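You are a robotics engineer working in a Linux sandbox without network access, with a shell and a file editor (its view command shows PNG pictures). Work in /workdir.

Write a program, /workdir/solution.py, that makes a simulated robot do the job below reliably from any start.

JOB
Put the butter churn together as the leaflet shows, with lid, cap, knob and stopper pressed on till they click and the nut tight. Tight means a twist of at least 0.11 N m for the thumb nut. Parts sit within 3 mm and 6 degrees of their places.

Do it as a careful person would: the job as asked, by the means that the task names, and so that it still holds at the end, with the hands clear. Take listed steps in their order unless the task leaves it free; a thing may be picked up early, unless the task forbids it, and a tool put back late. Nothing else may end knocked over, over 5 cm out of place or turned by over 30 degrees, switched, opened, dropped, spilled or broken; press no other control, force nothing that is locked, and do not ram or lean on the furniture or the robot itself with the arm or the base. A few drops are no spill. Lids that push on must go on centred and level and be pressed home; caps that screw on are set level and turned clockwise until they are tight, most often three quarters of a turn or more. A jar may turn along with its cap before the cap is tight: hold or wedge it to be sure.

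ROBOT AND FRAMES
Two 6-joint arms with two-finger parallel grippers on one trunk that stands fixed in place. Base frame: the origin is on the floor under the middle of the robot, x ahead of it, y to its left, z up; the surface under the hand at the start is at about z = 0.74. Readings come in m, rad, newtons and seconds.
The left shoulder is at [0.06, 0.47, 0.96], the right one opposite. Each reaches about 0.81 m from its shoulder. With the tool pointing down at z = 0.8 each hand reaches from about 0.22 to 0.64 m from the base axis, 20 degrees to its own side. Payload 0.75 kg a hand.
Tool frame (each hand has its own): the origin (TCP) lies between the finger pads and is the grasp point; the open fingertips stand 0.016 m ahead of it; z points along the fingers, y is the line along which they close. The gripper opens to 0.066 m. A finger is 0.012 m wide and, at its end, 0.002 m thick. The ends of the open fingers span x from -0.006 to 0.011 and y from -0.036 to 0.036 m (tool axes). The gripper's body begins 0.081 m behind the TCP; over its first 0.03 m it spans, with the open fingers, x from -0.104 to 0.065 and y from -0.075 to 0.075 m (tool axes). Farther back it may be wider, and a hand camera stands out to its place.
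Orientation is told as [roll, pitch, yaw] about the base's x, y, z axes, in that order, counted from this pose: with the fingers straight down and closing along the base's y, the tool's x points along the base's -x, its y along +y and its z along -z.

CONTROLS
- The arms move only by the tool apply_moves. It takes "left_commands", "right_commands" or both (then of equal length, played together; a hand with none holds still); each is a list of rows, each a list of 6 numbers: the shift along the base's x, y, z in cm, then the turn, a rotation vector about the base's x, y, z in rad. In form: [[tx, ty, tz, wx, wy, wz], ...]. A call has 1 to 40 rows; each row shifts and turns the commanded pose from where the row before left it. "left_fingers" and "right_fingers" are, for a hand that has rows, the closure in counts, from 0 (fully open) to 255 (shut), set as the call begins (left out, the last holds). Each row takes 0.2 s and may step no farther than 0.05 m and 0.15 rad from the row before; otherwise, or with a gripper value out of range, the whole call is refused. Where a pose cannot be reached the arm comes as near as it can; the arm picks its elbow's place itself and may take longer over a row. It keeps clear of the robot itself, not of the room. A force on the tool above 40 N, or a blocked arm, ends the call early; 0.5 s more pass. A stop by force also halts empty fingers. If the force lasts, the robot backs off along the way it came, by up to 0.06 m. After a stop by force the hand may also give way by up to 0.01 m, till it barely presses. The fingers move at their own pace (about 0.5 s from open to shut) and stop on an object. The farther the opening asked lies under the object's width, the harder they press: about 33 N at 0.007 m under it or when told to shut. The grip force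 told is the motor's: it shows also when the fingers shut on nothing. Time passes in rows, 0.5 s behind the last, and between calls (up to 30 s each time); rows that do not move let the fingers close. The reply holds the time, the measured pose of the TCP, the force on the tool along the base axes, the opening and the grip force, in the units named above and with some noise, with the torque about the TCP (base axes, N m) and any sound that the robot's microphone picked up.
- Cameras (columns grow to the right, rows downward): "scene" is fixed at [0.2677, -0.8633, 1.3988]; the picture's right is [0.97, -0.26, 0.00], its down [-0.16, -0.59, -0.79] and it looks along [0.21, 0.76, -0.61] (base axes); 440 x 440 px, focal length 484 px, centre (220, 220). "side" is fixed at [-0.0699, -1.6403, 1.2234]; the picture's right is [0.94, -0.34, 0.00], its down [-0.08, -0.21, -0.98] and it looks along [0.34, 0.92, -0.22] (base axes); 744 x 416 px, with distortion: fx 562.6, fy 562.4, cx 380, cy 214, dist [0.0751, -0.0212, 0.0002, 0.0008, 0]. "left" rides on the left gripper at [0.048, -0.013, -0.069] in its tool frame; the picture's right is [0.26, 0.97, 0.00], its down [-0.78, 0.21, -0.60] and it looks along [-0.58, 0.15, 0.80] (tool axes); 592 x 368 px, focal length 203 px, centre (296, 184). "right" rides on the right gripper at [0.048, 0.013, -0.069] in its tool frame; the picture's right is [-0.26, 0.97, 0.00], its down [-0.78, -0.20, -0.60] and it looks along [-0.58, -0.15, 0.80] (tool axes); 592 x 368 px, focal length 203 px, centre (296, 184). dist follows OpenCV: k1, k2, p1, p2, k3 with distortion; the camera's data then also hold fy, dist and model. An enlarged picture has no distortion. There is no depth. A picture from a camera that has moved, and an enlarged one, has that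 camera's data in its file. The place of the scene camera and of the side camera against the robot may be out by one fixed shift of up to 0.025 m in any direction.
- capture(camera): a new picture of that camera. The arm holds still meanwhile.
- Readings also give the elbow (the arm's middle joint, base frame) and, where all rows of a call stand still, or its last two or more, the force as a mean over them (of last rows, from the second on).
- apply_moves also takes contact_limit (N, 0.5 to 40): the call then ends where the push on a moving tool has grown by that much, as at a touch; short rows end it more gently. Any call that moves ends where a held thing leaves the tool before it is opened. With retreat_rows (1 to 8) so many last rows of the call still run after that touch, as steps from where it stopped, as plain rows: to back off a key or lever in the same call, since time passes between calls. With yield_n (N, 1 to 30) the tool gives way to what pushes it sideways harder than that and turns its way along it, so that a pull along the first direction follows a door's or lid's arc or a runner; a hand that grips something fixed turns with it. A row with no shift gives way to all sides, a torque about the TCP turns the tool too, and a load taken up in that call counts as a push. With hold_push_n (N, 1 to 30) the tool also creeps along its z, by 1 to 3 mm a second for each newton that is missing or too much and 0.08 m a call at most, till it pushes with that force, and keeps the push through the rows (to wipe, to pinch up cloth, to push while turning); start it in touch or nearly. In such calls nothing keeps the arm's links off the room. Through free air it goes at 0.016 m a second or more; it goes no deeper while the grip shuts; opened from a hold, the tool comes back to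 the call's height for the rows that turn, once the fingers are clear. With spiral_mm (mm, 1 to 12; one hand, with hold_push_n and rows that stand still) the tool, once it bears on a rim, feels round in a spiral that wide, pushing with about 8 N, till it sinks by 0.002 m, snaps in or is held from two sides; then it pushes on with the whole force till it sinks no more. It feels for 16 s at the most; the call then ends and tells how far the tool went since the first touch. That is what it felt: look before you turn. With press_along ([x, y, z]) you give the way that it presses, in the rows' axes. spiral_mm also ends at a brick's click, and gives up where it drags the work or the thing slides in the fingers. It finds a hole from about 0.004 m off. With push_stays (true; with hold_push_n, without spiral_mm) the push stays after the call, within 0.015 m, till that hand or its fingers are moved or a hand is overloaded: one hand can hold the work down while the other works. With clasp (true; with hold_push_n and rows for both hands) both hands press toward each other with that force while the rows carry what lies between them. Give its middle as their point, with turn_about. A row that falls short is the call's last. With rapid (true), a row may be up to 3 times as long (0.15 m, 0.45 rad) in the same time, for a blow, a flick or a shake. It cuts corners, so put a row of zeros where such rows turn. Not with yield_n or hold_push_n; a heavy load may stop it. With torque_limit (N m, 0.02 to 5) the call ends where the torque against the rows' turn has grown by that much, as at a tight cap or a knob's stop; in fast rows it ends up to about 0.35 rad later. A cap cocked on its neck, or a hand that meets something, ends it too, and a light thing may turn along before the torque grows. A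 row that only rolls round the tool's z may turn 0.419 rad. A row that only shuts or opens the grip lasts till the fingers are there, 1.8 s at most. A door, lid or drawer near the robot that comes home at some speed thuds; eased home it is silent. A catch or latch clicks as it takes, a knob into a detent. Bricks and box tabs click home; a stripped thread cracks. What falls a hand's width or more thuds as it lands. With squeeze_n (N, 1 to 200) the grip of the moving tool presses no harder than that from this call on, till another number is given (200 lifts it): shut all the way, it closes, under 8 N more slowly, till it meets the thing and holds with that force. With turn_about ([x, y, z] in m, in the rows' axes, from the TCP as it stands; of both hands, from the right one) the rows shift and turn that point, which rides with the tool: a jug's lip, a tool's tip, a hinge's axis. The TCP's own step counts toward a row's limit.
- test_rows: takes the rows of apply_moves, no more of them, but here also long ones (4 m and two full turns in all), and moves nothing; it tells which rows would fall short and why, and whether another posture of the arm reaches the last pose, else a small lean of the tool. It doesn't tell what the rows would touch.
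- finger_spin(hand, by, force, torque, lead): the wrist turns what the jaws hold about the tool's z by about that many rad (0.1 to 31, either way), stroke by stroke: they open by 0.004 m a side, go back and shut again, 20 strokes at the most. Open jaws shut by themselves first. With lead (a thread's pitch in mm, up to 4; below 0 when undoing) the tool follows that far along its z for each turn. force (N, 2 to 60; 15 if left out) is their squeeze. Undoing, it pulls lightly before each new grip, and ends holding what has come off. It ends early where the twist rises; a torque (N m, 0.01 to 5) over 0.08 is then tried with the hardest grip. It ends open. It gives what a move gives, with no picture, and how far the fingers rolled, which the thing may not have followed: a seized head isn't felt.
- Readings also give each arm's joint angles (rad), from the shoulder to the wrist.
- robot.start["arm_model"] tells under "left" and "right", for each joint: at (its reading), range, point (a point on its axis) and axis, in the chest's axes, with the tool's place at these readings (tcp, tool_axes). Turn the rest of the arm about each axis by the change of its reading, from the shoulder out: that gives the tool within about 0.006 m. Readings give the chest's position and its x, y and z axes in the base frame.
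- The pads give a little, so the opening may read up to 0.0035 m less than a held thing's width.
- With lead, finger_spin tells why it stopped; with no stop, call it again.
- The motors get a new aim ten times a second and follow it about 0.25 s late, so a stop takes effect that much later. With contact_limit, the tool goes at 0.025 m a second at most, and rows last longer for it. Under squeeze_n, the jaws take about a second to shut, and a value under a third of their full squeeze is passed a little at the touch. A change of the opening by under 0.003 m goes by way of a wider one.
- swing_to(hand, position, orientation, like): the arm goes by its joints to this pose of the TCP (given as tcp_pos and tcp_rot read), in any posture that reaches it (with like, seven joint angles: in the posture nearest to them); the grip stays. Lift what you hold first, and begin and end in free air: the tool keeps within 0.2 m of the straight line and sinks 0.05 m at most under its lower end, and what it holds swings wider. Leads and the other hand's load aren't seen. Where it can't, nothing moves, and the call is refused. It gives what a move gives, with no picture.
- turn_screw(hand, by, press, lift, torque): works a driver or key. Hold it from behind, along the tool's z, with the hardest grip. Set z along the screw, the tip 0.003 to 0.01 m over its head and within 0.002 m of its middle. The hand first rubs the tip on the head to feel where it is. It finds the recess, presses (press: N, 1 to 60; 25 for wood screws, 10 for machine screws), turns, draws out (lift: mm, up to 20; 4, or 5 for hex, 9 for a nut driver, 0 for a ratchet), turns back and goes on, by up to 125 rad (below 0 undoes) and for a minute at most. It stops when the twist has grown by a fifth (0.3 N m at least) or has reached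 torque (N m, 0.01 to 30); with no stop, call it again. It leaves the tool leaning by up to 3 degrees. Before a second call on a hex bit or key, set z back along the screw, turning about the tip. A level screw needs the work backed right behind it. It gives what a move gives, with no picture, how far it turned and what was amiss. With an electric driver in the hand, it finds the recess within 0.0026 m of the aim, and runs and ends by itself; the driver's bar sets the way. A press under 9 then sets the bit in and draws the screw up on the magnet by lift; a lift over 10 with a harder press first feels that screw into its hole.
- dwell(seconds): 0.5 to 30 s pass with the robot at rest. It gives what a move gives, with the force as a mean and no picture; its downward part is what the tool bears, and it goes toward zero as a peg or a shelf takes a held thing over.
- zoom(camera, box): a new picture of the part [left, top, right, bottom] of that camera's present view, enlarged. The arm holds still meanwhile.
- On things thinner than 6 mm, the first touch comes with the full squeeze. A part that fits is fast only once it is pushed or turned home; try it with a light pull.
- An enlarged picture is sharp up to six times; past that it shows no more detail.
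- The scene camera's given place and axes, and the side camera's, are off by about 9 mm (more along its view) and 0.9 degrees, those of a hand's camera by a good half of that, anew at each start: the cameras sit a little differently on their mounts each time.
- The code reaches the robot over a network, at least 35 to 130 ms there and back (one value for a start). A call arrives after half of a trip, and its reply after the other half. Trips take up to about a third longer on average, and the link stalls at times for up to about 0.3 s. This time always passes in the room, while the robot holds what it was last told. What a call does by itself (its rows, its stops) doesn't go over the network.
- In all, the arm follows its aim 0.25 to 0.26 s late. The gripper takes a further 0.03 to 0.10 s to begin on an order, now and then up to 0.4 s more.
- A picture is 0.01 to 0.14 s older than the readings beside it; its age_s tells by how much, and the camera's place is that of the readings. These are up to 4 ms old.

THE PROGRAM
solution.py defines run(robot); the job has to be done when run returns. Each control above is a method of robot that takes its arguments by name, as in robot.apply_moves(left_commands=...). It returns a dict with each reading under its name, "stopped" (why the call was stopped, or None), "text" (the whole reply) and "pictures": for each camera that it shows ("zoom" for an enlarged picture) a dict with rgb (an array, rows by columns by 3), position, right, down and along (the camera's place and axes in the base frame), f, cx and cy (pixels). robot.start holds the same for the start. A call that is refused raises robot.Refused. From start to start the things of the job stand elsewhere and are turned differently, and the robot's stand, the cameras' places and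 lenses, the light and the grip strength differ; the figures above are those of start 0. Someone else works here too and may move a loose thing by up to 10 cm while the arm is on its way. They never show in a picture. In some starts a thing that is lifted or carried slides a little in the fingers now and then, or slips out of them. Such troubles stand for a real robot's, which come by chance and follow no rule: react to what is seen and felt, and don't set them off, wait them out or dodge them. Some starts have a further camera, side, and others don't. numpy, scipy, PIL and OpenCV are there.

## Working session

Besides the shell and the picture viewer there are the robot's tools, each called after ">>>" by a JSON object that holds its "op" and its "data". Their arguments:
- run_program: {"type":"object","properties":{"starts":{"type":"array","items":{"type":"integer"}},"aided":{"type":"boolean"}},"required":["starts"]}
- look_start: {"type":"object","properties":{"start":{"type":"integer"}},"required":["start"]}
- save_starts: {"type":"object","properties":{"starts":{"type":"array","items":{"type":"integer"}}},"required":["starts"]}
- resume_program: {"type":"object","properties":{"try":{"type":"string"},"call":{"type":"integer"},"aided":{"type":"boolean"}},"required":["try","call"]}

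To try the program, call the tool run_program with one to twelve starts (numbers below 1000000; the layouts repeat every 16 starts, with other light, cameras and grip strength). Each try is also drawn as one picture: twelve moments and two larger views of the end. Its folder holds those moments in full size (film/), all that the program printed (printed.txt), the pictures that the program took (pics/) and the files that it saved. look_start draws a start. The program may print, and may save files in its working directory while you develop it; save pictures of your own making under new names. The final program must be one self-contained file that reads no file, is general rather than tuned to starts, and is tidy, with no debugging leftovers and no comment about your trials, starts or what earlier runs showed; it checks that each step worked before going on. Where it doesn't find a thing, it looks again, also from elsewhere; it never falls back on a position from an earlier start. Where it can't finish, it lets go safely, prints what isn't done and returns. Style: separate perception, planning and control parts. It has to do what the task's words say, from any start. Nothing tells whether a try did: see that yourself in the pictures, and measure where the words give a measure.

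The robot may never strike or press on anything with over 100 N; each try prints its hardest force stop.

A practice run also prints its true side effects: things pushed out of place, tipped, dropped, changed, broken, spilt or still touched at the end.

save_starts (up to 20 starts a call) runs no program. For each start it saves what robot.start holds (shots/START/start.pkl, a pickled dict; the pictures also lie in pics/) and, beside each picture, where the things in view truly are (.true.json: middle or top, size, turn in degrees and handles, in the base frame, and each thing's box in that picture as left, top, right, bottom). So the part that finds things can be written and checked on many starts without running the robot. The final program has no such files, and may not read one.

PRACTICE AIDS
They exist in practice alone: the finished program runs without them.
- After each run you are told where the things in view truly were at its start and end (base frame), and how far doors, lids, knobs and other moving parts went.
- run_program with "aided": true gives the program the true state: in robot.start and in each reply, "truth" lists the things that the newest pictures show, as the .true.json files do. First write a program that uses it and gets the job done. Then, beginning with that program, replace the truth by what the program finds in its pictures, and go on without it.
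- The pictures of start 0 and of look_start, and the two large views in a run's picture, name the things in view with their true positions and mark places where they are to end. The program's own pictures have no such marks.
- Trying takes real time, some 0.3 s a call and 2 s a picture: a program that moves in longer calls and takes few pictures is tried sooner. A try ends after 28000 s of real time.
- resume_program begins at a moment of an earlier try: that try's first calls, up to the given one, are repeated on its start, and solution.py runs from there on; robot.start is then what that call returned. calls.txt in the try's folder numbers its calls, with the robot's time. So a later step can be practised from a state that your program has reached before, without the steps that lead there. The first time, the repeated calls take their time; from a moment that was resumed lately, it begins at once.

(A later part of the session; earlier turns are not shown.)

```bash
cd /workdir && cat src/c3_eye.py src/c_fit.py
```

```text
def colour_share(shape, frame, view):
    """How well the picture's colours agree with the shape's materials."""
    spots, materials = shape.patches(carry(inverse(frame), view.eye))
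    spots = carry(frame, spots)
    seen = view.shows(spots)
    if not seen.any():
        return 0.5
    pixels = view.project(spots[seen]).astype(np.float32)[None]
    colours = cv2.remap(cv2.blur(view.rgb, (3, 3)), pixels, None, cv2.INTER_LINEAR)
    return float(material_maps(colours)[materials[seen], 0, np.arange(seen.sum())].mean())


def best_fit(shape, guesses, view, radius, freedom, depths=(0,), keep=4):
    """Searches a view round the guesses, nearer and farther too, and fits the likeliest."""
    size = float(np.ptp(shape.creases[:, :3], axis=0).max())
    grain = float(np.clip(size / 50, 0.4 * MM, 1.3 * MM))
    middle = shape.creases[:, :3].mean(axis=0)
    guesses = [shifted(guess, unit(carry(guess, middle) - view.eye) * depth) for guess in guesses for depth in depths]
    if size > 0.11 and radius > 0.007:
        guesses += [shifted(guesses[len(depths) // 2], way * share * radius) for share in (0.4, 0.8) for way in circle(8)]
    best = Fit(guesses[0])
    for _, guess in slide(shape, guesses, view, radius, grain)[:keep]:
        fit = fit_pose(shape, guess, [view], max(3.5 * grain, 2 * MM), freedom)
        fit.colour = colour_share(shape, fit.frame, view)
        if fit.merit > best.merit:
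            best = fit
    if size > 0.07 and freedom[1] > 0.03:
        best = rocked(shape, best, view, freedom)
    best.shown = best.count / max(len(shape.outline(carry(inverse(best.frame), view.eye))[0]), 1)
    return best


def rocked(shape, fit, view, freedom):
    """A tall or wide thing can fit at its foot and miss at its top: tries it leaning each way."""
    for lap in range(3):
        start = fit
        for way in circle(6) @ turn(Z * lap):
            other = fit_pose(shape, start.frame @ pose(rotation=turn(way * 2 * DEG)), [view], 3 * MM, freedom)
            if other.score > fit.score + 0.01 and other.count > 0.8 * fit.count:
                fit = other
        if fit is start:
            break
    fit.colour = colour_share(shape, fit.frame, view)
    return fit


def any_stance(part, fit, guess, measure):
    """Where a part does not fit upright, tries whether it leans on an edge or has fallen over."""
    if fit.merit >= SURE or part in (JAR, LID):
        return fit
    frame = fit.frame if fit.merit > 0.2 else guess
    point = carry(frame, Z * part.mark[0])
    stances = [leaning_poses(part, spun(heading(frame[:3, 0]), point - Z * part.mark[0]), (14, 28))]
    if part.lies:
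        stances.append(fallen_poses(part, np.r_[point[:2], part.mark[0] + part.lowest(frame)]))
    for other in map(measure, stances):
        if other.merit > fit.merit + 0.04:
            fit = other
    return fit


def discounted(part, fit, level=GROUND):
    """Marks down a fit that is mostly hidden, or far off the level on which the part must rest."""
    fit.score *= ramp(fit.shown, 0.2, 0.65) * ramp(abs(part.lowest(fit.frame) - level), 0.045, 0.025)
    return fit


def settled(part, fit, level=GROUND):
    fit.frame = shifted(fit.frame, Z * (level - part.lowest(fit.frame)))
    return fit


def search(part, surveys, known, mistaken, level=GROUND):
    """The best fit of a part in the surveys, away from the known parts and from places that have proved wrong."""
    known = {other: frame for other, frame in known.items() if other is not part}
    radius = 0.012 + 0.1 * part.size

    def measure(view, poses):
        view = copy.copy(view)
        view.screens = view.screens + [(other.shape, frame) for other, frame in known.items()
                                       if norm((frame[:3, 3] - poses[0][:3, 3])[:2]) < other.size + part.size]
        fit = best_fit(part.shape, poses, view, radius, (20 * MM, 0.2, 0.3))
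        return settled(part, discounted(part, fit, level), level)

    def is_free(view, point):
        hidden = (other.shape.hides(carry(inverse(frame), [point - Z * 0.01]), carry(inverse(frame), view.eye))[0]
                  for other, frame in known.items() if other is not JAR)
        return not any(hidden) and all(norm((point - wrong)[:2]) > 0.03 for wrong in mistaken)

    spots = sorted(((strength, survey.view, point) for survey in surveys for strength, point in survey.patches(part)
                    if is_free(survey.view, point)), key=lambda spot: -spot[0])
    tried = []
    for strength, view, point in spots[:12]:
        poses = standing_poses(part, point)
        fit = measure(view, poses)
        if fit.merit >= SURE:
            return fit
        tried.append((strength + fit.merit, view, poses[0], fit))
    best = Fit(pose())
    for _, view, guess, fit in sorted(tried, key=lambda entry: -entry[0])[:5]:
        best = max(best, any_stance(part, fit, guess, partial(measure, view)), key=lambda fit: fit.merit)
        if best.merit >= SURE:
            break
    return best


class HandCamera:
    """The camera on one hand. It measures its own place from the fingers, and the hand's true lean from
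    things known to stand upright, so that it can tell where the fingers truly point."""

    def __init__(self, robot, arm):
        self.robot, self.arm = robot, arm
        self.blank = View(robot.start["pictures"][arm.hand])
        self.given = inverse(arm.tool) @ self.blank.camera
        self.mount = self.given.copy()
        self.lean = np.zeros(3)

    def twist(self, point):
        return turn(turn(Z * self.arm.body.bearing(point)) @ self.lean)

    def true(self, tool):
        return pose(tool[:3, 3], self.twist(tool[:3, 3]) @ tool[:3, :3])

    def as_read(self, hand):
        return pose(hand[:3, 3], self.twist(hand[:3, 3]).T @ hand[:3, :3])

    @property
    def hand(self):
        return self.true(self.arm.tool)

    def view(self, points=None, margin=0.0, screens=()):
        """A new picture, enlarged to the given points and a margin round them."""
        self.blank.camera = self.hand @ self.mount
        picture = take_picture(self.robot, self.arm.hand, self.blank, points, margin)
        self.arm.notice(camera_pose(picture) @ inverse(self.given))
        hand = self.hand
        view = View(picture, hand @ self.mount, [(jaws(self.arm.width), hand), *screens])
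        view.hand = hand
        return view

    def locate(self, shape, guesses, radius, freedom=(10 * MM, 0.08, 0.2), depths=(0,), screens=(), keep=4):
        """Finds a shape within a radius of the guesses, and looks closer where that pays."""
        corners = shape.creases[::5, :3]
        view = self.view(np.vstack([carry(guess, corners) for guess in guesses]), radius, screens)
        fit = best_fit(shape, guesses, view, radius, freedom, depths, keep)
        if fit.merit > 0.15 and radius > 0.25 * np.ptp(corners, axis=0).max():
            view = self.view(carry(fit.frame, corners), 3 * MM, screens)
            fit = best_fit(shape, [fit.frame], view, 3 * MM, freedom, (-2 * MM, 0, 2 * MM), 2)
        fit.hand = view.hand
        SHOW(view, shape, fit)  #dev
        return fit

    def track(self, shape, frame, screens=(), freedom=(3 * MM, 0.004, 0.003)):
        """Follows a shape whose turn is known and whose place is nearly so, even where little of it shows."""
        view = self.view(carry(frame, shape.creases[::5, :3]), 7 * MM, screens)
        fit = max((fit_pose(shape, frame, [view], search * MM, freedom) for search in (1.5, 4)), key=lambda f: f.score)
        if fit.score < 0.65:
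            slid = best_fit(shape, [frame], view, 9 * MM, freedom, (-4 * MM, 0, 4 * MM))
            fit = slid if slid.score > fit.score + 0.03 and slid.count > 0.6 * fit.count else fit
        fit.colour, fit.hand = colour_share(shape, fit.frame, view), view.hand
        SHOW(view, shape, fit)  #dev
        return fit

    def takes_in(self, points, hand):
        """Whether all the points would be in the picture with the hand in a pose."""
        self.blank.camera, self.blank.screens = hand @ self.mount, []
        return self.blank.shows(points, 10).all()

    def foresee(self, shape, frame, hand, screens=(), point=(0, 0, 0)):
        """How uncertain a point of a shape would be if it were measured with the hand in a pose."""
        self.blank.camera, self.blank.screens = hand @ self.mount, [(jaws(self.arm.width), hand), *screens]
        points, _, normals = self.blank.edges(shape, frame)
        _, rates = edge_misses(self.blank, frame, points, normals, 0.0)
        prior = np.diag(1 / np.repeat((20 * MM, 0.03, 0.1), (3, 2, 1)) ** 2)
        return Fit(frame, spread_of_pose=np.linalg.inv(rates.T @ rates + prior)).doubt(point)

    def level(self, fit, gain=1.0):
        """Learns the hand's lean from a thing that stands upright; moves the fit to match."""
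        correction = turn(gain * turn_vector(turn_onto(fit.frame[:3, 2], Z)))
        pivot = fit.hand[:3, 3]
        self.lean = turn(-Z * self.arm.body.bearing(pivot)) @ turn_vector(correction @ self.twist(pivot))
        fit.frame, fit.hand = (turned_about(frame, correction, pivot) for frame in (fit.frame, fit.hand))

    def finger_views(self):
        """The fingers as they stand, wide and enlarged, in the tool's frame."""
        tips = carry(self.hand, [FINGERTIP + Y * side * self.arm.width / 2 for side in (-1, 1)])
        views = [self.view(), self.view(tips, 0.018)]
        for view in views:
            view.camera, view.screens = self.given, []
        return [(jaws(self.arm.width), view) for view in views]

    def calibrate(self, sights):
        shapes, views = map(list, zip(*sights))
        guesses = [pose(unit(FINGERTIP - self.given[:3, 3]) * depth) for depth in np.arange(-14, 15, 4) * MM]
        fit = max((fit_pose(shapes, guess, views, 3 * MM, (6 * MM, 0.01, 0.01), pose())
                   for _, guess in slide(shapes[0], guesses, views[0], 0.016, 0.5 * MM)[:3]), key=lambda f: f.score)
        self.mount = inverse(fit.frame) @ self.given
        log('calib', self.arm.hand, round(fit.score, 2), fit.frame[:3, 3] * 1e3, turn_vector(fit.frame[:3, :3]) / DEG)  #dev
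        return fit.score > 0.55


def take_picture(robot, camera, wide, points=None, margin=0.0):
    """The camera's whole picture, or the part of it that holds the points."""
    if points is not None:
        points = np.asarray(points)
        pixels = wide.project(points)
        border = (margin * (1.0 + 0.5 * np.linalg.norm(pixels - wide.centre, axis=1) / wide.f)
                  * np.array([wide.scale(point) for point in points]))[:, None]
        low, high = (np.clip(corner, 0, wide.size) for corner in
                     ((pixels - border).min(axis=0), (pixels + border).max(axis=0)))
        share = max(np.max((high - low) / wide.size), 1 / 6)
        if share < 0.85:
            half = wide.size * share / 2
            middle = np.clip((low + high) / 2, half, wide.size - half)
            box = [int(round(v)) for v in (*(middle - half), *(middle + half))]
            return robot.zoom(camera=camera, box=box)["pictures"]["zoom"]
    return robot.capture(camera=camera)["pictures"][camera]
# =============================================================================
# Perception
# =============================================================================

class View:
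    """A picture with the pose of its camera and the things that stand in its way."""

    def __init__(self, picture, camera=None, screens=()):
        self.rgb = picture["rgb"]
        self.f, self.centre = picture["f"], np.array([picture["cx"], picture["cy"]]) - 0.5
        self.camera = camera_pose(picture) if camera is None else camera
        self.screens = list(screens)
        self.size = np.array(self.rgb.shape[1::-1])
        self.tones = np.log(self.rgb.astype(np.float32) + 20)
        self.blurs = {}

    @property
    def eye(self):
        return self.camera[:3, 3]

    def blurred(self, sigma):
        if sigma not in self.blurs:
            self.blurs[sigma] = cv2.GaussianBlur(self.tones, (0, 0), sigma)
        return self.blurs[sigma]

    def project(self, points):
        local = (np.asarray(points) - self.eye) @ self.camera[:3, :3]
        return self.centre + self.f * local[..., :2] / np.maximum(local[..., 2:], 1e-3)

    def ray(self, pixels):
        flat = (np.asarray(pixels, float) - self.centre) / self.f
        return unit(np.concatenate([flat, np.ones_like(flat[..., :1])], axis=-1) @ self.camera[:3, :3].T)

    def on_level(self, pixels, height):
        rays = self.ray(pixels)
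        return self.eye + rays * (height - self.eye[2]) / np.minimum(rays[..., 2:], -1e-3)

    def scale(self, point):
        """Pixels per metre at a point."""
        return self.f / np.maximum((point - self.eye) @ self.camera[:3, 2], 0.02)

    def shows(self, points, margin=3):
        pixels = self.project(points)
        free = np.all((pixels > margin) & (pixels < self.size - 1 - margin), axis=1)
        for shape, frame in self.screens:
            back = inverse(frame)
            free &= ~shape.hides(carry(back, points), carry(back, self.eye))
        return free

    def edges(self, shape, frame):
        """A shape's edge points in its own frame, their pixels and their normals in the picture."""
        points, tangents = shape.outline(carry(inverse(frame), self.eye))
        placed = carry(frame, points)
        pixels = self.project(placed)
        along = self.project(placed + tangents @ frame[:3, :3].T * 1e-4) - pixels
        keep = self.shows(placed) & (np.hypot(*along.T) > 0.15e-4 * self.scale(frame[:3, 3]))
        return points[keep], pixels[keep], unit(along[keep])[:, ::-1] * [1, -1]

    def steps(self, pixels, normals, pace, reach=9, most=4):
        """Offsets and strengths of the strongest colour steps across each edge point."""
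        image = self.blurred(round(max(0.6, 0.55 * pace), 1))
        offsets = np.arange(-reach - 2, reach + 3) * pace
        across = pixels[:, None] + offsets[None, :, None] * normals[:, None]
        aside = (normals[:, ::-1] * [1, -1])[:, None] * max(pace, 1.2)
        lines = [cv2.remap(image, (across + k * aside).astype(np.float32), None, cv2.INTER_LINEAR,
                           borderMode=cv2.BORDER_REPLICATE) for k in (-1, 0, 1)]
        mean = sum(lines) / 3
        slope = np.sqrt(np.mean((mean[:, 2:] - mean[:, :-2]) ** 2, axis=2))
        sideways = np.sqrt(np.mean((lines[2] - lines[0])[:, 2:-2] ** 2, axis=2)) * pace / max(pace, 1.2)
        left, middle, right = slope[:, :-2], slope[:, 1:-1], slope[:, 2:]
        peak = (middle > left) & (middle >= right) & (middle > 1.3 * sideways)
        faint = max(0.02, 2.5 * np.median(slope.min(axis=1) + np.quantile(slope, 0.3, axis=1)))
        strength = np.where(peak, middle ** 2 / (middle ** 2 + (1.5 * faint) ** 2), 0)
        place = offsets[2:-2] + pace * 0.5 * (left - right) / np.minimum(left - 2 * middle + right, -1e-6) * peak
        best = np.argsort(-middle * peak, axis=1)[:, :most]
        return np.take_along_axis(place, best, 1), np.take_along_axis(strength, best, 1)


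def camera_pose(picture):
    axes = Rotation.from_matrix(np.array([picture["right"], picture["down"], picture["along"]]).T)
    return pose(picture["position"], axes.as_matrix())


class Fit:
    """A fitted pose, the share of the edges that were found, and the pose's uncertainty."""

    def __init__(self, frame, score=0.0, count=0, spread_of_pose=None):
        self.frame, self.score, self.count, self.covariance = frame, score, count, spread_of_pose
        self.colour, self.shown, self.hand = 0.5, 1.0, None

    @property
    def merit(self):
        return self.score * (0.5 + 0.5 * self.colour) * min(1.0, self.count / 40)

    def doubt(self, point=(0, 0, 0)):
        """Standard deviation of a point of the thing, in its worst direction."""
        if self.covariance is None:
            return np.inf
        rates = np.hstack([np.eye(3), np.cross(np.eye(3), np.asarray(point, float)).T])
        return float(np.sqrt(np.linalg.eigvalsh(rates @ self.covariance @ rates.T)[-1]))


def fit_pose(shape, guess, views, search=2 * MM, freedom=(20 * MM, 0.3, 0.3), anchor=None):
    """Moves a shape from a guess until its edges lie on the pictures' edges.

    freedom says how far the place, the lean and the spin may differ from the anchor's.
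    A thing that changes between the views has a list of shapes.
    """
    shapes = shape if isinstance(shape, list) else [shape] * len(views)
    frame, anchor = guess.copy(), guess if anchor is None else anchor
    stiffness = np.diag(1 / np.repeat(freedom, (3, 2, 1)) ** 2)
    finest = min(1 / view.scale(frame[:3, 3]) for view in views)
    widths = [search]
    while widths[-1] > 3.5 * finest:
        widths.append(widths[-1] * 0.55)
    for width in widths + [widths[-1]]:
        matches = []
        for view, shown in zip(views, shapes):
            points, pixels, normals = view.edges(shown, frame)
            scales = view.scale(carry(frame, points))
            near = scales > 1.45 * scales.min(initial=np.inf)
            for group in (near, ~near):
                if group.sum() >= 8:
                    scale = scales[group].mean()
                    offsets, strengths = view.steps(pixels[group], normals[group], max(0.8, width * scale / 7))
                    found = np.sum(pixels[group] * normals[group], axis=1)[:, None] + offsets
                    matches.append((view, points[group], normals[group], found, strengths,
                                    max(0.7, width * scale / 4), scale))
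        if not matches:
            return Fit(guess)
        linear = [(*edge_misses(view, frame, points, normals, found), strengths, sigma)
                  for view, points, normals, found, strengths, sigma, _ in matches]
        homeward = np.r_[frame[:3, :3].T @ (anchor[:3, 3] - frame[:3, 3]),
                         turn_vector(frame[:3, :3].T @ anchor[:3, :3])]
        step = np.zeros(6)
        for ease in (1.6, 1.2, 1.0, 0.8):
            normal, pull = stiffness.copy(), stiffness @ homeward
            for misses, rates, strengths, sigma in linear:
                likely = strengths * np.exp(-0.5 * ((misses - (rates @ step)[:, None]) / (sigma * ease)) ** 2)
                weights = likely / (likely.sum(axis=1, keepdims=True) + 0.15) / (sigma * ease) ** 2
                normal += rates.T @ (rates * weights.sum(axis=1)[:, None])
                pull += rates.T @ np.sum(weights * misses, axis=1)
            step = np.linalg.solve(normal, pull)
        frame = frame @ pose(step[:3], turn(step[3:]))
    hits = []
    for view, points, normals, found, strengths, _, scale in matches:
        misses, _ = edge_misses(view, frame, points, normals, found)
        hits.append(np.max(strengths * np.exp(-0.5 * (misses / max(0.9, 0.18 * MM * scale)) ** 2), axis=1))
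    hits = np.concatenate(hits)
    return Fit(frame, float(hits.mean()), len(hits), np.linalg.inv(normal))


def edge_misses(view, frame, points, normals, found):
    """Pixels from each edge point to its candidates, and how they change with the pose."""
    seen = inverse(view.camera) @ frame
    local = carry(seen, points)
    flat = local[:, :2] / local[:, 2:]
    misses = found - np.sum((view.centre + view.f * flat) * normals, axis=1)[:, None]
    gradient = view.f / local[:, 2:] * np.c_[normals, -np.sum(normals * flat, axis=1)] @ seen[:3, :3]
    return misses, np.hstack([gradient, np.cross(points, gradient)])
```

```bash
cd /workdir && cat tmp/exp_d.py; ls runs | tail -20; cat tmp/edit1.py; cat tmp/off.py; cat tmp/o4.py
```

```text
def from_truth(job):
    for h in sorted(job.hands,key=lambda h:-abs(h.pose[1,3])): h.park()
    for h in job.hands: h.calibrate()
    for p in PARTS:
        t=DEV['truth'].get(p.name)
        if t:
            R=turn(Z*t['yaw']*DEG)@turn(Y*t['tilt']*DEG); job.room.update(p,pose(np.array(t['centre'])-R@(p.middle+(X*.0153 if p is WHEEL else 0)),R))
def run(robot):
    robot=Spy(robot); job=Job(robot); from_truth(job)
    Hand.lift=lambda s,r:None
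    for k in range(3):
        try: hand=job.fetch(JAR); break
        except Missing: job.room.lose(JAR,job.room.places[JAR][:3,3])
    arm=hand.arm; B=hand.body
    np.set_printoptions(precision=3)
    def say(t):
        r=arm.reply; F=np.array(r[hand.name+'_contact_force']); out=turn(Z*arm.q[0])@X
        ax,pl,_=B.chain(arm.q); tau=np.array([np.cross(pl[3]-pl[k],F)@ax[k] for k in(1,2)])
        log(t.ljust(8),'c-q',(B.solve(arm.command)-arm.q)[[1,2,4]],'q',arm.q[[1,2,4]],'sl',round(B.slack(arm.tool)*1e3),'Fr %.0f Fz %.0f'%(F@out,F[2]),'tau',tau.round(1),'jar',hand.load[:3,3])
    S={'q':arm.q.copy()}
    def go(t,d1,d2,n):
        dq=np.array([0,d1,d2,0,-d1-d2,0]); a=S['q']
        try: arm.follow([a+dq*k/n for k in range(1,n+1)]); S['q']=a+dq; say(t)
        except Setback: S['q']=arm.q.copy(); say(t+' STOP')
    arm.burden=(6.5,carry(hand.held,JAR.middle)); say('gripped')
    go('elbow',-.002,-.03,4)
    for k in range(4): go('up',-.04,-.012,4)
    go('dn',.02,0,3)
    go('in',.01,.25,10)
    go('both',-.08,.12,12)
    go('both',-.08,.12,12)
040_start11
040_start13
040_start14
040_start15
040_start2
040_start4
040_start6
040_start7
040_start8
040_start9
041_start13
042_start8
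043_start1
043_start13
043_start14
043_start15
043_start17
043_start29
043_start31
043_start6
def sub(path, *pairs):
    s = open('/workdir/src/' + path).read()
    for a, b in pairs:
        assert s.count(a) == 1, (path, s.count(a), a)
        s = s.replace(a, b)
    open('/workdir/src/' + path, 'w').write(s)
import sys,glob,pickle,time,types
sys.path.insert(0,'/workdir')
from solution import *
import solution as S
def loadjob(path):
    S.RESUME=path; S.UNTIL=''
    st=Unpick(open(path,'rb')).load()
    r=types.SimpleNamespace(start=st['start'],Refused=KeyError)
    return DEVJOB(Job(r),r)
if __name__=='__main__':
  for ck,part in (('runs/036_start9/ck_lid.pkl',GEAR),('runs/036_start5/ck_nut.pkl',KNOB)):
    job=loadjob(ck); fr=job.room.places[part]; print(fmt(fr),job.room.back)
    for h in job.hands:
        G=h.grips(part,fr); print(h.name,len(G),h.best_grip(part)[0])
        for c,g in G[:8]:
            way=[fr@g,fr@g@pose(-Z*.025),fr@standoff(part,g,.028)]
            op=h.opening_for(part)
            print('  ',round(c,2),round(angle_between((fr@g)[:3,2],-Z)/DEG),h.joints(fr@g),[round(job.room.clearance(carry(w,finger_points(op)),[part])*1e3) for w in way],[round(job.room.clearance(carry(w,HAND_BODY))*1e3) for w in way],round(carry(way[0],HAND_BODY)[:,2].min(),3),h.can_reach(way[-1]))
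import sys
sys.path.insert(0,'/workdir/tmp')
from off import *
job=loadjob('runs/036_start2/ck_survey.pkl')
for run in sys.argv[1:]:
    T=pickle.load(open(sorted(glob.glob(run+'/s*.pkl'))[-1],'rb'))['truth']; room=job.room; room.places.clear(); room.back=.6
    for p in PARTS:
        t=T[p.name]; R=turn(Z*t['yaw']*DEG)@turn(Y*t['tilt']*DEG); room.update(p,pose(np.array(t['centre'])-R@(p.middle+(X*.0153 if p is WHEEL else 0)),R))
    line=run[-7:]; t0=time.time()
    for p in PARTS:
        (c,g),h=min(((h.best_grip(p),h) for h in job.hands),key=lambda x:x[0][0])
        if g is None: line+=f' | {p.name} NONE'
        elif c>1.2:
            H=room.places[p]@g.pose
            line+=f' | {p.name} {c:.1f} L{angle_between(g.pose[:3,2],-Z)/DEG:.0f} s{h.body.slack(H)*1e3:.0f} b{(carry(H,HAND_BODY)[:,2].min()-p.lowest(room.places[p]))*1e3:.0f}'+('' if g.ready else ' LOOSE')
        room.places.pop(p)
    print(line,f'{time.time()-t0:.0f}s',flush=True)
```

```bash
cd /workdir && for d in runs/043_*; do echo == $d; cut -c1-230 $d/log.txt | tail -45; done
```

```text
== runs/043_start1
[11 16s] calib left 0.85 [-1.52  2.96  0.15] [-0.05  0.75 -0.35]
[20 23s] calib right 0.86 [ 5.49  0.55 -3.48] [ 0.55 -0.14  0.28]
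[23 31s] sight jar 0.73 0.60 n738 [624.2 -91.  738.7] tilt 1.7 yaw -51.0 v1
[29 36s] sight jar 0.67 0.58 n520 [616.1 -94.2 738.5] tilt 1.2 yaw -51.0 v4
[31 40s] sight jar 0.70 0.53 n496 [618.6 -95.7 739.7] tilt 0.3 yaw -51.0 v5
[31 40s]   miss [-1.32  0.42 -1.88] 0.6
[33 44s]   gripped 0.005 22.2 [ 59.9 -53.1 113.4] tilt 149.8 yaw -77.5 [ 0.61  0.86  0.95  0.26  0.85 -0.43]
[34 44s]   load 0.72 0.50 [ 60.7 -53.8 110.9] tilt 149.7 yaw -77.8 0.005 v6
[34 44s] gripped  c-q [-0.013  0.004 -0.005] q [0.86  0.953 0.845] sl 43 Fr 0 Fz 7 tau [-3.9 -2.1] jar [ 0.619 -0.097  0.741]
[35 45s] elbow    c-q [-0.086 -0.012 -0.01 ] q [0.863 0.916 0.88 ] sl 39 Fr 2 Fz -14 tau [8.3 4.1] jar [ 0.62  -0.094  0.75 ]
[36 47s] up       c-q [-0.125 -0.011 -0.009] q [0.862 0.902 0.931] sl 37 Fr 21 Fz -20 tau [13.   4.6] jar [ 0.611 -0.098  0.75 ]
[37 48s]   > apply_moves stopped in row 2 (right hand): the force on the tool passed its limit at 40 N (the readings are from after the stop); the commanded pose is now the measured one HEARD None
[37 48s] up STOP  c-q [0. 0. 0.] q [0.862 0.908 0.937] sl 38 Fr -14 Fz -4 tau [0.9 2. ] jar [ 0.608 -0.1    0.748]
[38 49s] up       c-q [-0.114  0.006  0.   ] q [0.859 0.867 0.985] sl 34 Fr 32 Fz -20 tau [14.4  4.4] jar [ 0.607 -0.098  0.761]
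[39 50s]   > apply_moves stopped in row 3 (right hand): the force on the tool passed its limit at 40 N (the readings are from after the stop); the commanded pose is now the measured one HEARD None
[39 50s] up STOP  c-q [0. 0. 0.] q [0.86  0.863 1.012] sl 33 Fr 5 Fz 0 tau [ 0.5 -0.3] jar [ 0.601 -0.102  0.76 ]
[40 52s] dn       c-q [ 0.002 -0.011 -0.002] q [0.86  0.863 0.983] sl 33 Fr -25 Fz -6 tau [0.7 2.8] jar [ 0.608 -0.097  0.762]
[41 54s] in       c-q [0.075 0.01  0.012] q [0.798 1.103 0.709] sl 61 Fr 10 Fz 28 tau [-14.3  -8.8] jar [ 0.611 -0.095  0.736]
[42 58s] both     c-q [0.01  0.008 0.02 ] q [0.727 1.225 0.661] sl 78 Fr 22 Fz 5 tau [-0.9 -3.7] jar [ 0.595 -0.106  0.739]
[43 61s] both     c-q [0.004 0.007 0.013] q [0.655 1.345 0.628] sl 97 Fr 17 Fz 4 tau [-0.6 -3.2] jar [ 0.579 -0.125  0.741]
== runs/043_start13
[11 15s] calib left 0.93 [-2.9   1.59  9.28] [-0.03 -0.2  -0.13]
[20 21s] calib right 0.78 [-4.25  0.57  2.39] [ 0.48 -0.08  0.36]
[23 27s] sight jar 0.77 0.89 n739 [508.   23.7 732.2] tilt 2.5 yaw -95.0 v1
[28 30s] sight jar 0.75 0.93 n491 [521.3  19.7 737.2] tilt 0.3 yaw -95.0 v3
[30 34s] sight jar 0.73 0.91 n463 [520.5  19.8 737.9] tilt 0.1 yaw -95.0 v4
[30 34s]   miss [-0.65 -0.15 -0.36] 0.4
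[32 37s]   gripped 0.0034 32.8 [ 40.8 -54.  119. ] tilt 160.2 yaw -98.7 [-0.75  0.88  0.87  0.17  1.14 -0.54]
[33 37s]   load 0.73 0.89 [ 40.6 -54.5 117.4] tilt 160.2 yaw -98.8 0.0034 v5
[33 37s] gripped  c-q [-0.024  0.017 -0.017] q [0.88  0.865 1.137] sl 34 Fr -5 Fz 5 tau [-3.3 -1.2] jar [0.519 0.02  0.738]
[34 38s] elbow    c-q [-0.091 -0.016 -0.002] q [0.886 0.834 1.168] sl 31 Fr 5 Fz -15 tau [9.1 4.3] jar [0.52  0.02  0.744]
[35 40s] up       c-q [-0.129 -0.007 -0.005] q [0.885 0.812 1.222] sl 29 Fr 22 Fz -18 tau [12.6  4.6] jar [0.514 0.026 0.748]
[36 41s]   > apply_moves stopped in row 2 (left hand): the force on the tool passed its limit at 40 N (the readings are from after the stop); the commanded pose is now the measured one HEARD None
[36 41s] up STOP  c-q [0. 0. 0.] q [0.882 0.82  1.227] sl 29 Fr 6 Fz -1 tau [ 1. -0.] jar [0.512 0.029 0.747]
[37 42s] up       c-q [-0.12   0.014 -0.008] q [0.886 0.771 1.285] sl 25 Fr 34 Fz -18 tau [14.1  4.4] jar [0.511 0.032 0.758]
[38 43s]   > apply_moves stopped in row 2 (left hand): the force on the tool passed its limit at 40 N (the readings are from after the stop); the commanded pose is now the measured one HEARD None
[38 43s] up STOP  c-q [0. 0. 0.] q [0.885 0.774 1.288] sl 25 Fr 5 Fz 0 tau [ 0.6 -0.1] jar [0.51  0.033 0.758]
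[39 44s] dn       c-q [ 0.001 -0.009 -0.002] q [0.886 0.772 1.261] sl 25 Fr -12 Fz -3 tau [0.3 1.3] jar [0.516 0.027 0.76 ]
[40 47s] in       c-q [ 0.087 -0.003  0.012] q [0.81  1.027 0.988] sl 52 Fr 9 Fz 34 tau [-18.1 -10.7] jar [0.524 0.025 0.734]
[41 50s] both     c-q [0.011 0.017 0.011] q [0.751 1.128 0.949] sl 65 Fr 24 Fz 7 tau [-1.8 -4.3] jar [0.512 0.033 0.737]
[42 53s] both     c-q [0.009 0.01  0.016] q [0.676 1.254 0.904] sl 83 Fr 21 Fz 6 tau [-1.  -3.8] jar [0.492 0.043 0.741]
== runs/043_start14
[11 16s] calib left 0.89 [-5.1   4.61  3.99] [-0.49  1.13 -0.4 ]
[20 21s] calib right 0.78 [-0.45  7.47 -4.53] [0.52 0.86 0.1 ]
[23 27s] sight jar 0.68 0.64 n741 [587.8  34.7 733.2] tilt 0.6 yaw -116.0 v1
[26 31s] sight jar 0.47 0.50 n276 [589.3  34.1 735.9] tilt 0.1 yaw -116.0 v2
[28 34s] sight jar 0.60 0.75 n360 [589.   34.6 736.2] tilt 0.3 yaw -116.0 v3
[28 34s]   miss [ 0.12  1.1  -0.35] 0.4
[30 37s]   gripped 0.0052 32.5 [ 66.1 -54.7 106.8] tilt 145.2 yaw -92.7 [-0.64  0.88  0.96  0.12  0.71 -0.18]
[31 37s]   load 0.55 0.75 [ 70.8 -54.1 102.1] tilt 144.8 yaw -93.1 0.0052 v4
[31 37s] gripped  c-q [-0.011 -0.006 -0.003] q [0.876 0.966 0.7  ] sl 44 Fr -5 Fz 6 tau [-3.7 -1.4] jar [0.582 0.037 0.737]
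[32 39s] elbow    c-q [-0.087 -0.015 -0.009] q [0.879 0.932 0.732] sl 41 Fr 2 Fz -14 tau [8.1 4. ] jar [0.585 0.037 0.745]
[33 40s] up       c-q [-0.125 -0.017 -0.004] q [0.878 0.921 0.78 ] sl 39 Fr 21 Fz -21 tau [13.3  4.7] jar [0.577 0.042 0.745]
[34 42s]   > apply_moves stopped in row 4 (left hand): the arm was blocked; the commanded pose is now the measured one HEARD None
[34 42s] up STOP  c-q [0. 0. 0.] q [0.878 0.909 0.824] sl 38 Fr 4 Fz -1 tau [0.8 0. ] jar [0.571 0.049 0.745]
[35 44s]   > apply_moves stopped in row 5 (left hand): the force on the tool passed its limit at 40 N (the readings are from after the stop); the commanded pose is now the measured one HEARD None
[35 44s] up STOP  c-q [0. 0. 0.] q [0.877 0.878 0.864] sl 35 Fr 0 Fz -2 tau [1.4 0.7] jar [0.572 0.051 0.754]
[36 46s] up       c-q [-0.117  0.01  -0.008] q [0.877 0.832 0.921] sl 30 Fr 33 Fz -19 tau [14.5  4.4] jar [0.57  0.051 0.766]
[37 46s]   > apply_moves stopped in row 2 (left hand): the force on the tool passed its limit at 40 N (the readings are from after the stop); the commanded pose is now the measured one HEARD None
[37 46s] dn STOP  c-q [0. 0. 0.] q [0.876 0.851 0.917] sl 32 Fr -27 Fz -7 tau [1.1 3.3] jar [0.567 0.056 0.759]
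[38 49s] in       c-q [0.06  0.009 0.006] q [0.809 1.092 0.639] sl 60 Fr 1 Fz 19 tau [-10.4  -5.5] jar [0.575 0.056 0.737]
[39 52s] both     c-q [-0.01   0.017  0.006] q [0.743 1.205 0.6  ] sl 75 Fr 23 Fz -1 tau [ 2.  -2.3] jar [0.557 0.062 0.741]
[40 55s] both     c-q [-0.016  0.019  0.003] q [0.671 1.322 0.563] sl 94 Fr 24 Fz -2 tau [ 3.  -2.2] jar [0.538 0.073 0.744]
== runs/043_start15
[11 15s] calib left 0.85 [-2.92 -0.15  0.68] [-0.15 -0.18  0.01]
[20 20s] calib right 0.85 [-6.5  -0.8   0.82] [0.11 0.01 0.14]
[23 26s] sight jar 0.64 0.67 n741 [621.3  50.1 736.9] tilt 1.4 yaw -4.0 v1
[27 30s] sight jar 0.58 0.50 n203 [623.8  51.7 739. ] tilt 0.6 yaw -4.0 v3
[29 34s] sight jar 0.56 0.75 n257 [623.7  53.2 739. ] tilt 0.2 yaw -4.0 v4
[29 34s]   miss [ 0.96  0.58 -0.96] 0.2
[31 37s]   gripped 0.0046 32.7 [ 73.2 -54.2 101.6] tilt 140.1 yaw 152.2 [-0.59  0.88  1.    0.11  0.57 -0.21]
[33 37s]   load 0.54 0.50 [ 81.3 -54.1  93.9] tilt 139.3 yaw 151.9 0.0046 v6
[33 37s] gripped  c-q [-0.007 -0.011  0.001] q [0.877 0.998 0.567] sl 48 Fr -17 Fz 2 tau [-2.3  0.9] jar [0.61  0.054 0.74 ]
[34 39s] elbow    c-q [-0.083 -0.015 -0.013] q [0.877 0.964 0.601] sl 44 Fr 2 Fz -14 tau [7.9 3.9] jar [0.613 0.053 0.749]
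[35 40s] up       c-q [-0.122 -0.014 -0.009] q [0.876 0.951 0.649] sl 43 Fr 25 Fz -20 tau [13.   3.9] jar [0.608 0.06  0.75 ]
[36 41s]   > apply_moves stopped in row 2 (left hand): the force on the tool passed its limit at 40 N (the readings are from after the stop); the commanded pose is now the measured one HEARD None
[36 41s] up STOP  c-q [0. 0. 0.] q [0.875 0.958 0.655] sl 43 Fr -13 Fz -3 tau [1. 2.] jar [0.604 0.062 0.746]
[37 42s] up       c-q [-0.118  0.03  -0.013] q [0.875 0.892 0.714] sl 36 Fr 31 Fz -19 tau [13.4  3.8] jar [0.61  0.06  0.766]
[38 43s]   > apply_moves stopped in row 2 (left hand): the force on the tool passed its limit at 40 N (the readings are from after the stop); the commanded pose is now the measured one HEARD None
[38 43s] up STOP  c-q [0. 0. 0.] q [0.875 0.897 0.722] sl 37 Fr -11 Fz -3 tau [0.6 1.4] jar [0.607 0.063 0.763]
[39 44s] dn       c-q [ 0.001  0.008 -0.005] q [0.875 0.877 0.694] sl 35 Fr -5 Fz -1 tau [-0.   0.5] jar [0.618 0.055 0.774]
[40 47s] in       c-q [0.065 0.007 0.033] q [0.823 1.14  0.396] sl 66 Fr 20 Fz 18 tau [-8.7 -7.3] jar [0.618 0.058 0.741]
[41 50s] both     c-q [-0.004  0.01   0.018] q [0.755 1.257 0.371] sl 83 Fr 22 Fz 0 tau [ 1.1 -2.9] jar [0.594 0.066 0.741]
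[42 53s] both     c-q [-0.012  0.004  0.016] q [0.685 1.382 0.333] sl 104 Fr 22 Fz -4 tau [ 3.1 -2. ] jar [0.57  0.077 0.741]
== runs/043_start17
[11 16s] calib left 0.9 [ 1.25 -0.3   6.41] [-0.46  0.05  0.23]
[20 22s] calib right 0.85 [3.76 1.32 5.67] [ 0.37  0.34 -0.36]
[23 30s] sight jar 0.74 0.73 n738 [623.9 -91.8 738.4] tilt 1.7 yaw -51.0 v1
[29 35s] sight jar 0.69 0.64 n525 [615.6 -95.5 736.9] tilt 1.3 yaw -51.0 v4
[31 39s] sight jar 0.70 0.62 n524 [618.7 -97.  739.7] tilt 0.2 yaw -51.0 v5
[31 39s]   miss [ 0.97  1.83 -0.32] 0.4
[33 42s]   gripped 0.0049 27.6 [ 57.4 -55.2 111.6] tilt 150.0 yaw -77.3 [ 0.6   0.86  0.96  0.27  0.85 -0.45]
[34 42s]   load 0.70 0.64 [ 59.3 -54.3 109.1] tilt 150.2 yaw -77.5 0.0049 v6
[34 42s] gripped  c-q [-0.011 -0.003 -0.007] q [0.858 0.963 0.847] sl 44 Fr -0 Fz 5 tau [-2.8 -1.4] jar [ 0.618 -0.1    0.74 ]
[35 44s] elbow    c-q [-0.085 -0.001 -0.018] q [0.86  0.913 0.891] sl 39 Fr -2 Fz -13 tau [7.1 3.9] jar [ 0.621 -0.096  0.754]
[36 46s] up       c-q [-0.121 -0.009 -0.005] q [0.857 0.909 0.93 ] sl 38 Fr 39 Fz -16 tau [12.7  2.5] jar [ 0.613 -0.1    0.754]
[37 47s]   > apply_moves stopped in row 3 (right hand): the force on the tool passed its limit at 40 N (the readings are from after the stop); the commanded pose is now the measured one HEARD None
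[37 47s] up STOP  c-q [0. 0. 0.] q [0.858 0.92  0.942] sl 39 Fr 7 Fz -1 tau [ 1.1 -0.1] jar [ 0.606 -0.103  0.748]
[38 48s] up       c-q [-0.113  0.006  0.   ] q [0.855 0.879 0.99 ] sl 35 Fr 35 Fz -20 tau [14.9  4.2] jar [ 0.605 -0.102  0.761]
[39 49s]   > apply_moves stopped in row 1 (right hand): the force on the tool passed its limit at 40 N (the readings are from after the stop); the commanded pose is now the measured one HEARD None
[39 49s] up STOP  c-q [0. 0. 0.] q [0.856 0.876 0.993] sl 35 Fr 0 Fz -3 tau [1.9 1. ] jar [ 0.605 -0.102  0.761]
[40 50s] dn       c-q [-0.001 -0.002 -0.014] q [0.859 0.866 0.975] sl 34 Fr -15 Fz -3 tau [0.2 1.6] jar [ 0.612 -0.098  0.765]
[41 53s] in       c-q [0.075 0.015 0.012] q [0.794 1.111 0.689] sl 62 Fr 17 Fz 28 tau [-13.7  -9.5] jar [ 0.617 -0.095  0.741]
[42 56s] both     c-q [0.018 0.007 0.013] q [0.715 1.239 0.649] sl 80 Fr 21 Fz 7 tau [-2.1 -4.3] jar [ 0.599 -0.109  0.746]
[43 59s] both     c-q [0.009 0.014 0.001] q [0.647 1.351 0.621] sl 98 Fr 17 Fz 6 tau [-1.8 -3.9] jar [ 0.583 -0.127  0.747]
== runs/043_start29
[11 17s] calib left 0.94 [-5.5   5.14 -1.27] [-0.66 -0.24 -0.21]
[20 23s] calib right 0.85 [1.93 1.48 3.71] [ 0.2  -0.14  0.  ]
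[23 29s] sight jar 0.76 0.64 n738 [507.9  23.6 732.3] tilt 2.6 yaw -95.0 v1
[28 34s] sight jar 0.69 0.71 n517 [521.3  20.1 737.7] tilt 0.3 yaw -95.0 v3
[30 37s] sight jar 0.70 0.65 n483 [520.9  19.6 738.1] tilt 0.3 yaw -95.0 v4
[30 37s]   miss [-0.66  1.05  0.21] 0.6
[32 40s]   gripped 0.0037 33.7 [ 39.9 -55.2 118.7] tilt 160.6 yaw -99.0 [-0.75  0.88  0.88  0.17  1.13 -0.55]
[33 40s]   load 0.72 0.66 [ 38.6 -56.3 113.4] tilt 160.5 yaw -99.5 0.0037 v5
[33 40s] gripped  c-q [-0.025  0.006 -0.006] q [0.88  0.875 1.131] sl 35 Fr 6 Fz 6 tau [-2.9 -2.1] jar [0.519 0.02  0.739]
[34 42s] elbow    c-q [-0.092  0.009 -0.019] q [0.886 0.822 1.176] sl 29 Fr -1 Fz -14 tau [7.6 4.1] jar [0.523 0.018 0.752]
[35 43s] up       c-q [-0.13   0.001 -0.01 ] q [0.885 0.817 1.219] sl 29 Fr 20 Fz -18 tau [12.3  4.5] jar [0.515 0.027 0.751]
[36 44s]   > apply_moves stopped in row 2 (left hand): the force on the tool passed its limit at 40 N (the readings are from after the stop); the commanded pose is now the measured one HEARD None
[36 44s] up STOP  c-q [0. 0. 0.] q [0.882 0.832 1.221] sl 30 Fr -24 Fz -7 tau [1.4 3.1] jar [0.511 0.03  0.747]
[37 46s] up       c-q [-0.119  0.026 -0.007] q [0.886 0.772 1.279] sl 25 Fr 35 Fz -18 tau [14.5  4.5] jar [0.514 0.03  0.763]
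[38 48s] up       c-q [-0.158 -0.     0.007] q [0.886 0.786 1.317] sl 26 Fr 31 Fz -8 tau [8.2 1.5] jar [0.502 0.041 0.756]
[39 49s] dn       c-q [-0.102  0.028 -0.023] q [0.907 0.781 1.32 ] sl 26 Fr -25 Fz 5 tau [-5.7 -0.7] jar [0.5   0.045 0.745]
[40 51s]   > apply_moves stopped in row 9 (left hand): the force on the tool passed its limit at 46 N (the readings are from after the stop); the commanded pose is now the measured one HEARD None
[40 51s] in STOP  c-q [0. 0. 0.] q [0.875 0.893 1.15 ] sl 36 Fr -3 Fz -0 tau [-0.1  0.3] jar [0.519 0.039 0.734]
[41 53s]   > apply_moves stopped in row 4 (left hand): the force on the tool passed its limit at 40 N (the readings are from after the stop); the commanded pose is now the measured one HEARD None
[41 53s] both STOP c-q [0. 0. 0.] q [0.872 0.897 1.149] sl 37 Fr -17 Fz -3 tau [0.4 2. ] jar [0.519 0.039 0.734]
[42 54s]   > apply_moves stopped in row 3 (left hand): the force on the tool passed its limit at 40 N (the readings are from after the stop); the commanded pose is now the measured one HEARD None
[42 54s] both STOP c-q [0. 0. 0.] q [0.866 0.91  1.139] sl 38 Fr -13 Fz -2 tau [0.1 1.4] jar [0.518 0.039 0.734]
== runs/043_start31
[11 16s] calib left 0.79 [-4.38  5.86  3.34] [-0.39  0.31 -0.64]
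[20 23s] calib right 0.85 [  3.69   3.44 -10.26] [ 0.46  0.59 -0.19]
[23 30s] sight jar 0.59 0.63 n741 [620.4  49.5 737.4] tilt 1.4 yaw -4.0 v1
[27 35s] sight jar 0.38 0.50 n243 [623.7  52.  739.6] tilt 0.3 yaw -4.0 v3
[29 39s] sight jar 0.51 0.75 n313 [623.3  52.7 740.4] tilt 0.2 yaw -4.0 v4
[29 39s]   miss [1.6  0.02 2.2 ] 0.3
[31 42s]   gripped 0.0059 28.7 [ 72.3 -53.9  98.5] tilt 140.2 yaw 152.3 [-0.58  0.9   0.95  0.09  0.6  -0.19]
[33 42s]   load 0.51 0.75 [ 79.  -52.9  92.1] tilt 140.1 yaw 152.2 0.0059 v6
[33 42s] gripped  c-q [-0.022  0.009 -0.004] q [0.9   0.956 0.598] sl 43 Fr -3 Fz 4 tau [-2.3 -0.8] jar [0.614 0.053 0.741]
[34 45s] elbow    c-q [-0.091  0.015 -0.025] q [0.905 0.894 0.647] sl 36 Fr -2 Fz -13 tau [6.9 3.9] jar [0.621 0.051 0.756]
[35 46s]   > apply_moves stopped in row 4 (left hand): the force on the tool passed its limit at 40 N (the readings are from after the stop); the commanded pose is now the measured one HEARD None
[35 46s] up STOP  c-q [0. 0. 0.] q [0.904 0.912 0.656] sl 38 Fr 3 Fz -1 tau [1.  0.2] jar [0.614 0.057 0.748]
[36 48s] up       c-q [-0.118  0.03  -0.018] q [0.904 0.847 0.721] sl 32 Fr 23 Fz -20 tau [13.1  4.6] jar [0.619 0.055 0.767]
[37 48s]   > apply_moves stopped in row 2 (left hand): the force on the tool passed its limit at 40 N (the readings are from after the stop); the commanded pose is now the measured one HEARD None
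[37 48s] up STOP  c-q [0. 0. 0.] q [0.904 0.852 0.728] sl 32 Fr -10 Fz -3 tau [1.1 1.5] jar [0.615 0.058 0.764]
[38 50s]   > apply_moves stopped in row 5 (left hand): the force on the tool passed its limit at 40 N (the readings are from after the stop); the commanded pose is now the measured one HEARD None
[38 50s] up STOP  c-q [0. 0. 0.] q [0.901 0.786 0.78 ] sl 26 Fr -3 Fz -2 tau [0.6 0.6] jar [0.621 0.052 0.788]
[39 52s] dn       c-q [ 0.001 -0.004 -0.003] q [0.901 0.778 0.749] sl 26 Fr 4 Fz 2 tau [-0.6 -0.7] jar [0.63  0.047 0.795]
[40 54s] in       c-q [0.038 0.017 0.009] q [0.875 1.02  0.477] sl 51 Fr 19 Fz 13 tau [-6.2 -5.5] jar [0.624 0.045 0.746]
[41 57s] both     c-q [-0.021  0.     0.006] q [0.796 1.156 0.44 ] sl 68 Fr 22 Fz -2 tau [ 2.5 -1.8] jar [0.604 0.057 0.749]
[42 60s] both     c-q [-0.02   0.003 -0.003] q [0.718 1.273 0.409] sl 86 Fr 22 Fz -3 tau [ 3.  -1.9] jar [0.587 0.069 0.757]
== runs/043_start6
[11 14s] calib left 0.88 [ 0.39 -1.98  2.22] [ 0.26 -0.38  0.24]
[20 21s] calib right 0.85 [-1.93 -2.42  1.46] [-0.16 -0.02 -0.27]
[23 27s] sight jar 0.70 0.81 n737 [579.7  -6.4 739.7] tilt 1.1 yaw -92.0 v1
[29 32s] sight jar 0.69 0.82 n536 [571.1  -6.3 739.9] tilt 0.1 yaw -92.0 v4
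[31 35s] sight jar 0.67 0.80 n513 [570.7  -6.1 740.3] tilt 0.5 yaw -92.0 v5
[31 35s]   miss [ 1.35  2.76 -0.96] 0.7
[33 38s]   gripped 0.0052 31.2 [ 65.6 -55.2 107.6] tilt 144.9 yaw -30.3 [ 0.76  0.86  0.99  0.26  0.71 -0.47]
[34 38s]   load 0.70 0.82 [ 71.4 -52.9 103. ] tilt 144.8 yaw -30.4 0.0052 v6
[34 38s] gripped  c-q [-0.011 -0.001 -0.005] q [0.858 0.992 0.711] sl 47 Fr -3 Fz 6 tau [-3.6 -1.6] jar [ 0.569 -0.014  0.741]
[35 40s] elbow    c-q [-0.089 -0.002 -0.013] q [0.86  0.953 0.743] sl 43 Fr 7 Fz -14 tau [8.4 3.6] jar [ 0.571 -0.01   0.752]
[36 41s]   > apply_moves stopped in row 4 (right hand): the force on the tool passed its limit at 40 N (the readings are from after the stop); the commanded pose is now the measured one HEARD None
[36 41s] up STOP  c-q [0. 0. 0.] q [0.858 0.953 0.79 ] sl 43 Fr -3 Fz -3 tau [1.6 1.2] jar [ 0.559 -0.016  0.747]
[37 43s] up       c-q [-0.117  0.005 -0.004] q [0.858 0.913 0.841] sl 39 Fr 27 Fz -21 tau [14.2  4.5] jar [ 0.557 -0.015  0.757]
[38 44s]   > apply_moves stopped in row 2 (right hand): the force on the tool passed its limit at 40 N (the readings are from after the stop); the commanded pose is now the measured one HEARD None
[38 44s] up STOP  c-q [0. 0. 0.] q [0.857 0.913 0.853] sl 39 Fr -6 Fz -4 tau [2.  1.7] jar [ 0.554 -0.017  0.756]
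[39 46s] up       c-q [-0.116  0.014 -0.003] q [0.856 0.863 0.904] sl 33 Fr 29 Fz -19 tau [14.   4.4] jar [ 0.555 -0.015  0.772]
[40 46s]   > apply_moves stopped in row 2 (right hand): the force on the tool passed its limit at 40 N (the readings are from after the stop); the commanded pose is now the measured one HEARD None
[40 46s] dn STOP  c-q [0. 0. 0.] q [0.855 0.877 0.906] sl 35 Fr -24 Fz -7 tau [1.4 3.2] jar [ 0.551 -0.018  0.766]
[41 49s] in       c-q [0.051 0.012 0.004] q [0.798 1.115 0.63 ] sl 63 Fr 9 Fz 18 tau [-9.4 -6.2] jar [ 0.553 -0.016  0.74 ]
[42 52s] both     c-q [-0.007  0.005  0.014] q [0.719 1.242 0.581] sl 81 Fr 21 Fz -2 tau [ 2.4 -2. ] jar [ 0.542 -0.033  0.746]
[43 55s] both     c-q [-0.013  0.011  0.005] q [0.647 1.355 0.55 ] sl 99 Fr 20 Fz -3 tau [ 3.2 -1.6] jar [ 0.53  -0.053  0.75 ]
```

```bash
cd /workdir && ls shots; ls shots/1 shots/1/pics 2>/dev/null | head -30; cat tools.py; ls runs/040_start1 runs/040_start6 2>/dev/null | head -40
```

```text
0
1
10
11
12
13
14
15
2
3
4
5
6
7
8
9
shots/1:
pics
start.pkl

shots/1/pics:
000_left.json
000_left.png
000_left.true.json
000_right.json
000_right.png
000_right.true.json
000_scene.json
000_scene.png
000_scene.true.json
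000_side.json
000_side.png
000_side.true.json
import sys, numpy as np
from PIL import Image, ImageDraw
def sheet(files, out, cols=3, scale=1.0, label=True):
    ims=[Image.open(f).convert('RGB') if isinstance(f,str) else Image.fromarray(f) for f in files]
    ims=[i.resize((int(i.width*scale),int(i.height*scale)),Image.LANCZOS) for i in ims]
    w=max(i.width for i in ims); h=max(i.height for i in ims)
    rows=(len(ims)+cols-1)//cols
    S=Image.new('RGB',(w*cols,h*rows))
    for k,i in enumerate(ims):
        if label:
            d=ImageDraw.Draw(i); t=files[k].split('/')[-1] if isinstance(files[k],str) else str(k)
            if isinstance(files[k],str) and files[k].startswith('shots'): t=files[k].split('/')[1]+' '+t
            d.rectangle([0,0,6*len(t)+4,12],fill=(0,0,0)); d.text((2,0),t,fill=(255,255,0))
        S.paste(i,((k%cols)*w,(k//cols)*h))
    S.save(out)
if __name__=='__main__':
    sheet(sys.argv[4:], sys.argv[1], int(sys.argv[2]), float(sys.argv[3]))

def plot(panels,out,w=600,h=300,cols=3):
    import cv2
    ims=[]
    for title,ys in panels:
        im=np.full((h,w,3),255,np.uint8); ys=[np.asarray(y,float) for y in ys]; lo=min(y.min() for y in ys); hi=max(y.max() for y in ys)+1e-9
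        for y,c in zip(ys,[(0,0,0),(255,0,0),(0,160,0),(0,0,255),(200,0,200),(0,180,180),(230,140,0)]):
            P=np.c_[np.linspace(5,w-5,len(y)),h-10-(y-lo)/(hi-lo)*(h-30)].astype(np.int32); cv2.polylines(im,[P],False,c,1,cv2.LINE_AA)
            for p in P: cv2.circle(im,tuple(int(v) for v in p),2,c,-1)
        cv2.putText(im,f'{title} [{lo:.2f},{hi:.2f}]',(30,14),0,.5,(0,0,0)); cv2.rectangle(im,(0,0),(w-1,h-1),(0,0,0)); ims.append(im)
    sheet(ims,out,cols,1,False)
runs/040_start1:
calls.txt
ck_survey.pkl
film.png
log.txt
printed.txt
s022.jpg
s022.pkl
s024.jpg
s024.pkl
s026.jpg
s026.pkl
s028.jpg
s028.pkl
s030.jpg
s030.pkl
s032.jpg
s032.pkl
s034.jpg
s034.pkl
s036.jpg
s036.pkl
s038.jpg
s038.pkl
s041.jpg
s041.pkl
s043.jpg
s043.pkl
s045.jpg
s045.pkl
s047.jpg
s047.pkl
s049.jpg
s049.pkl
s051.jpg
s051.pkl
solution.py
v001.jpg
v002.jpg
v003.jpg
```

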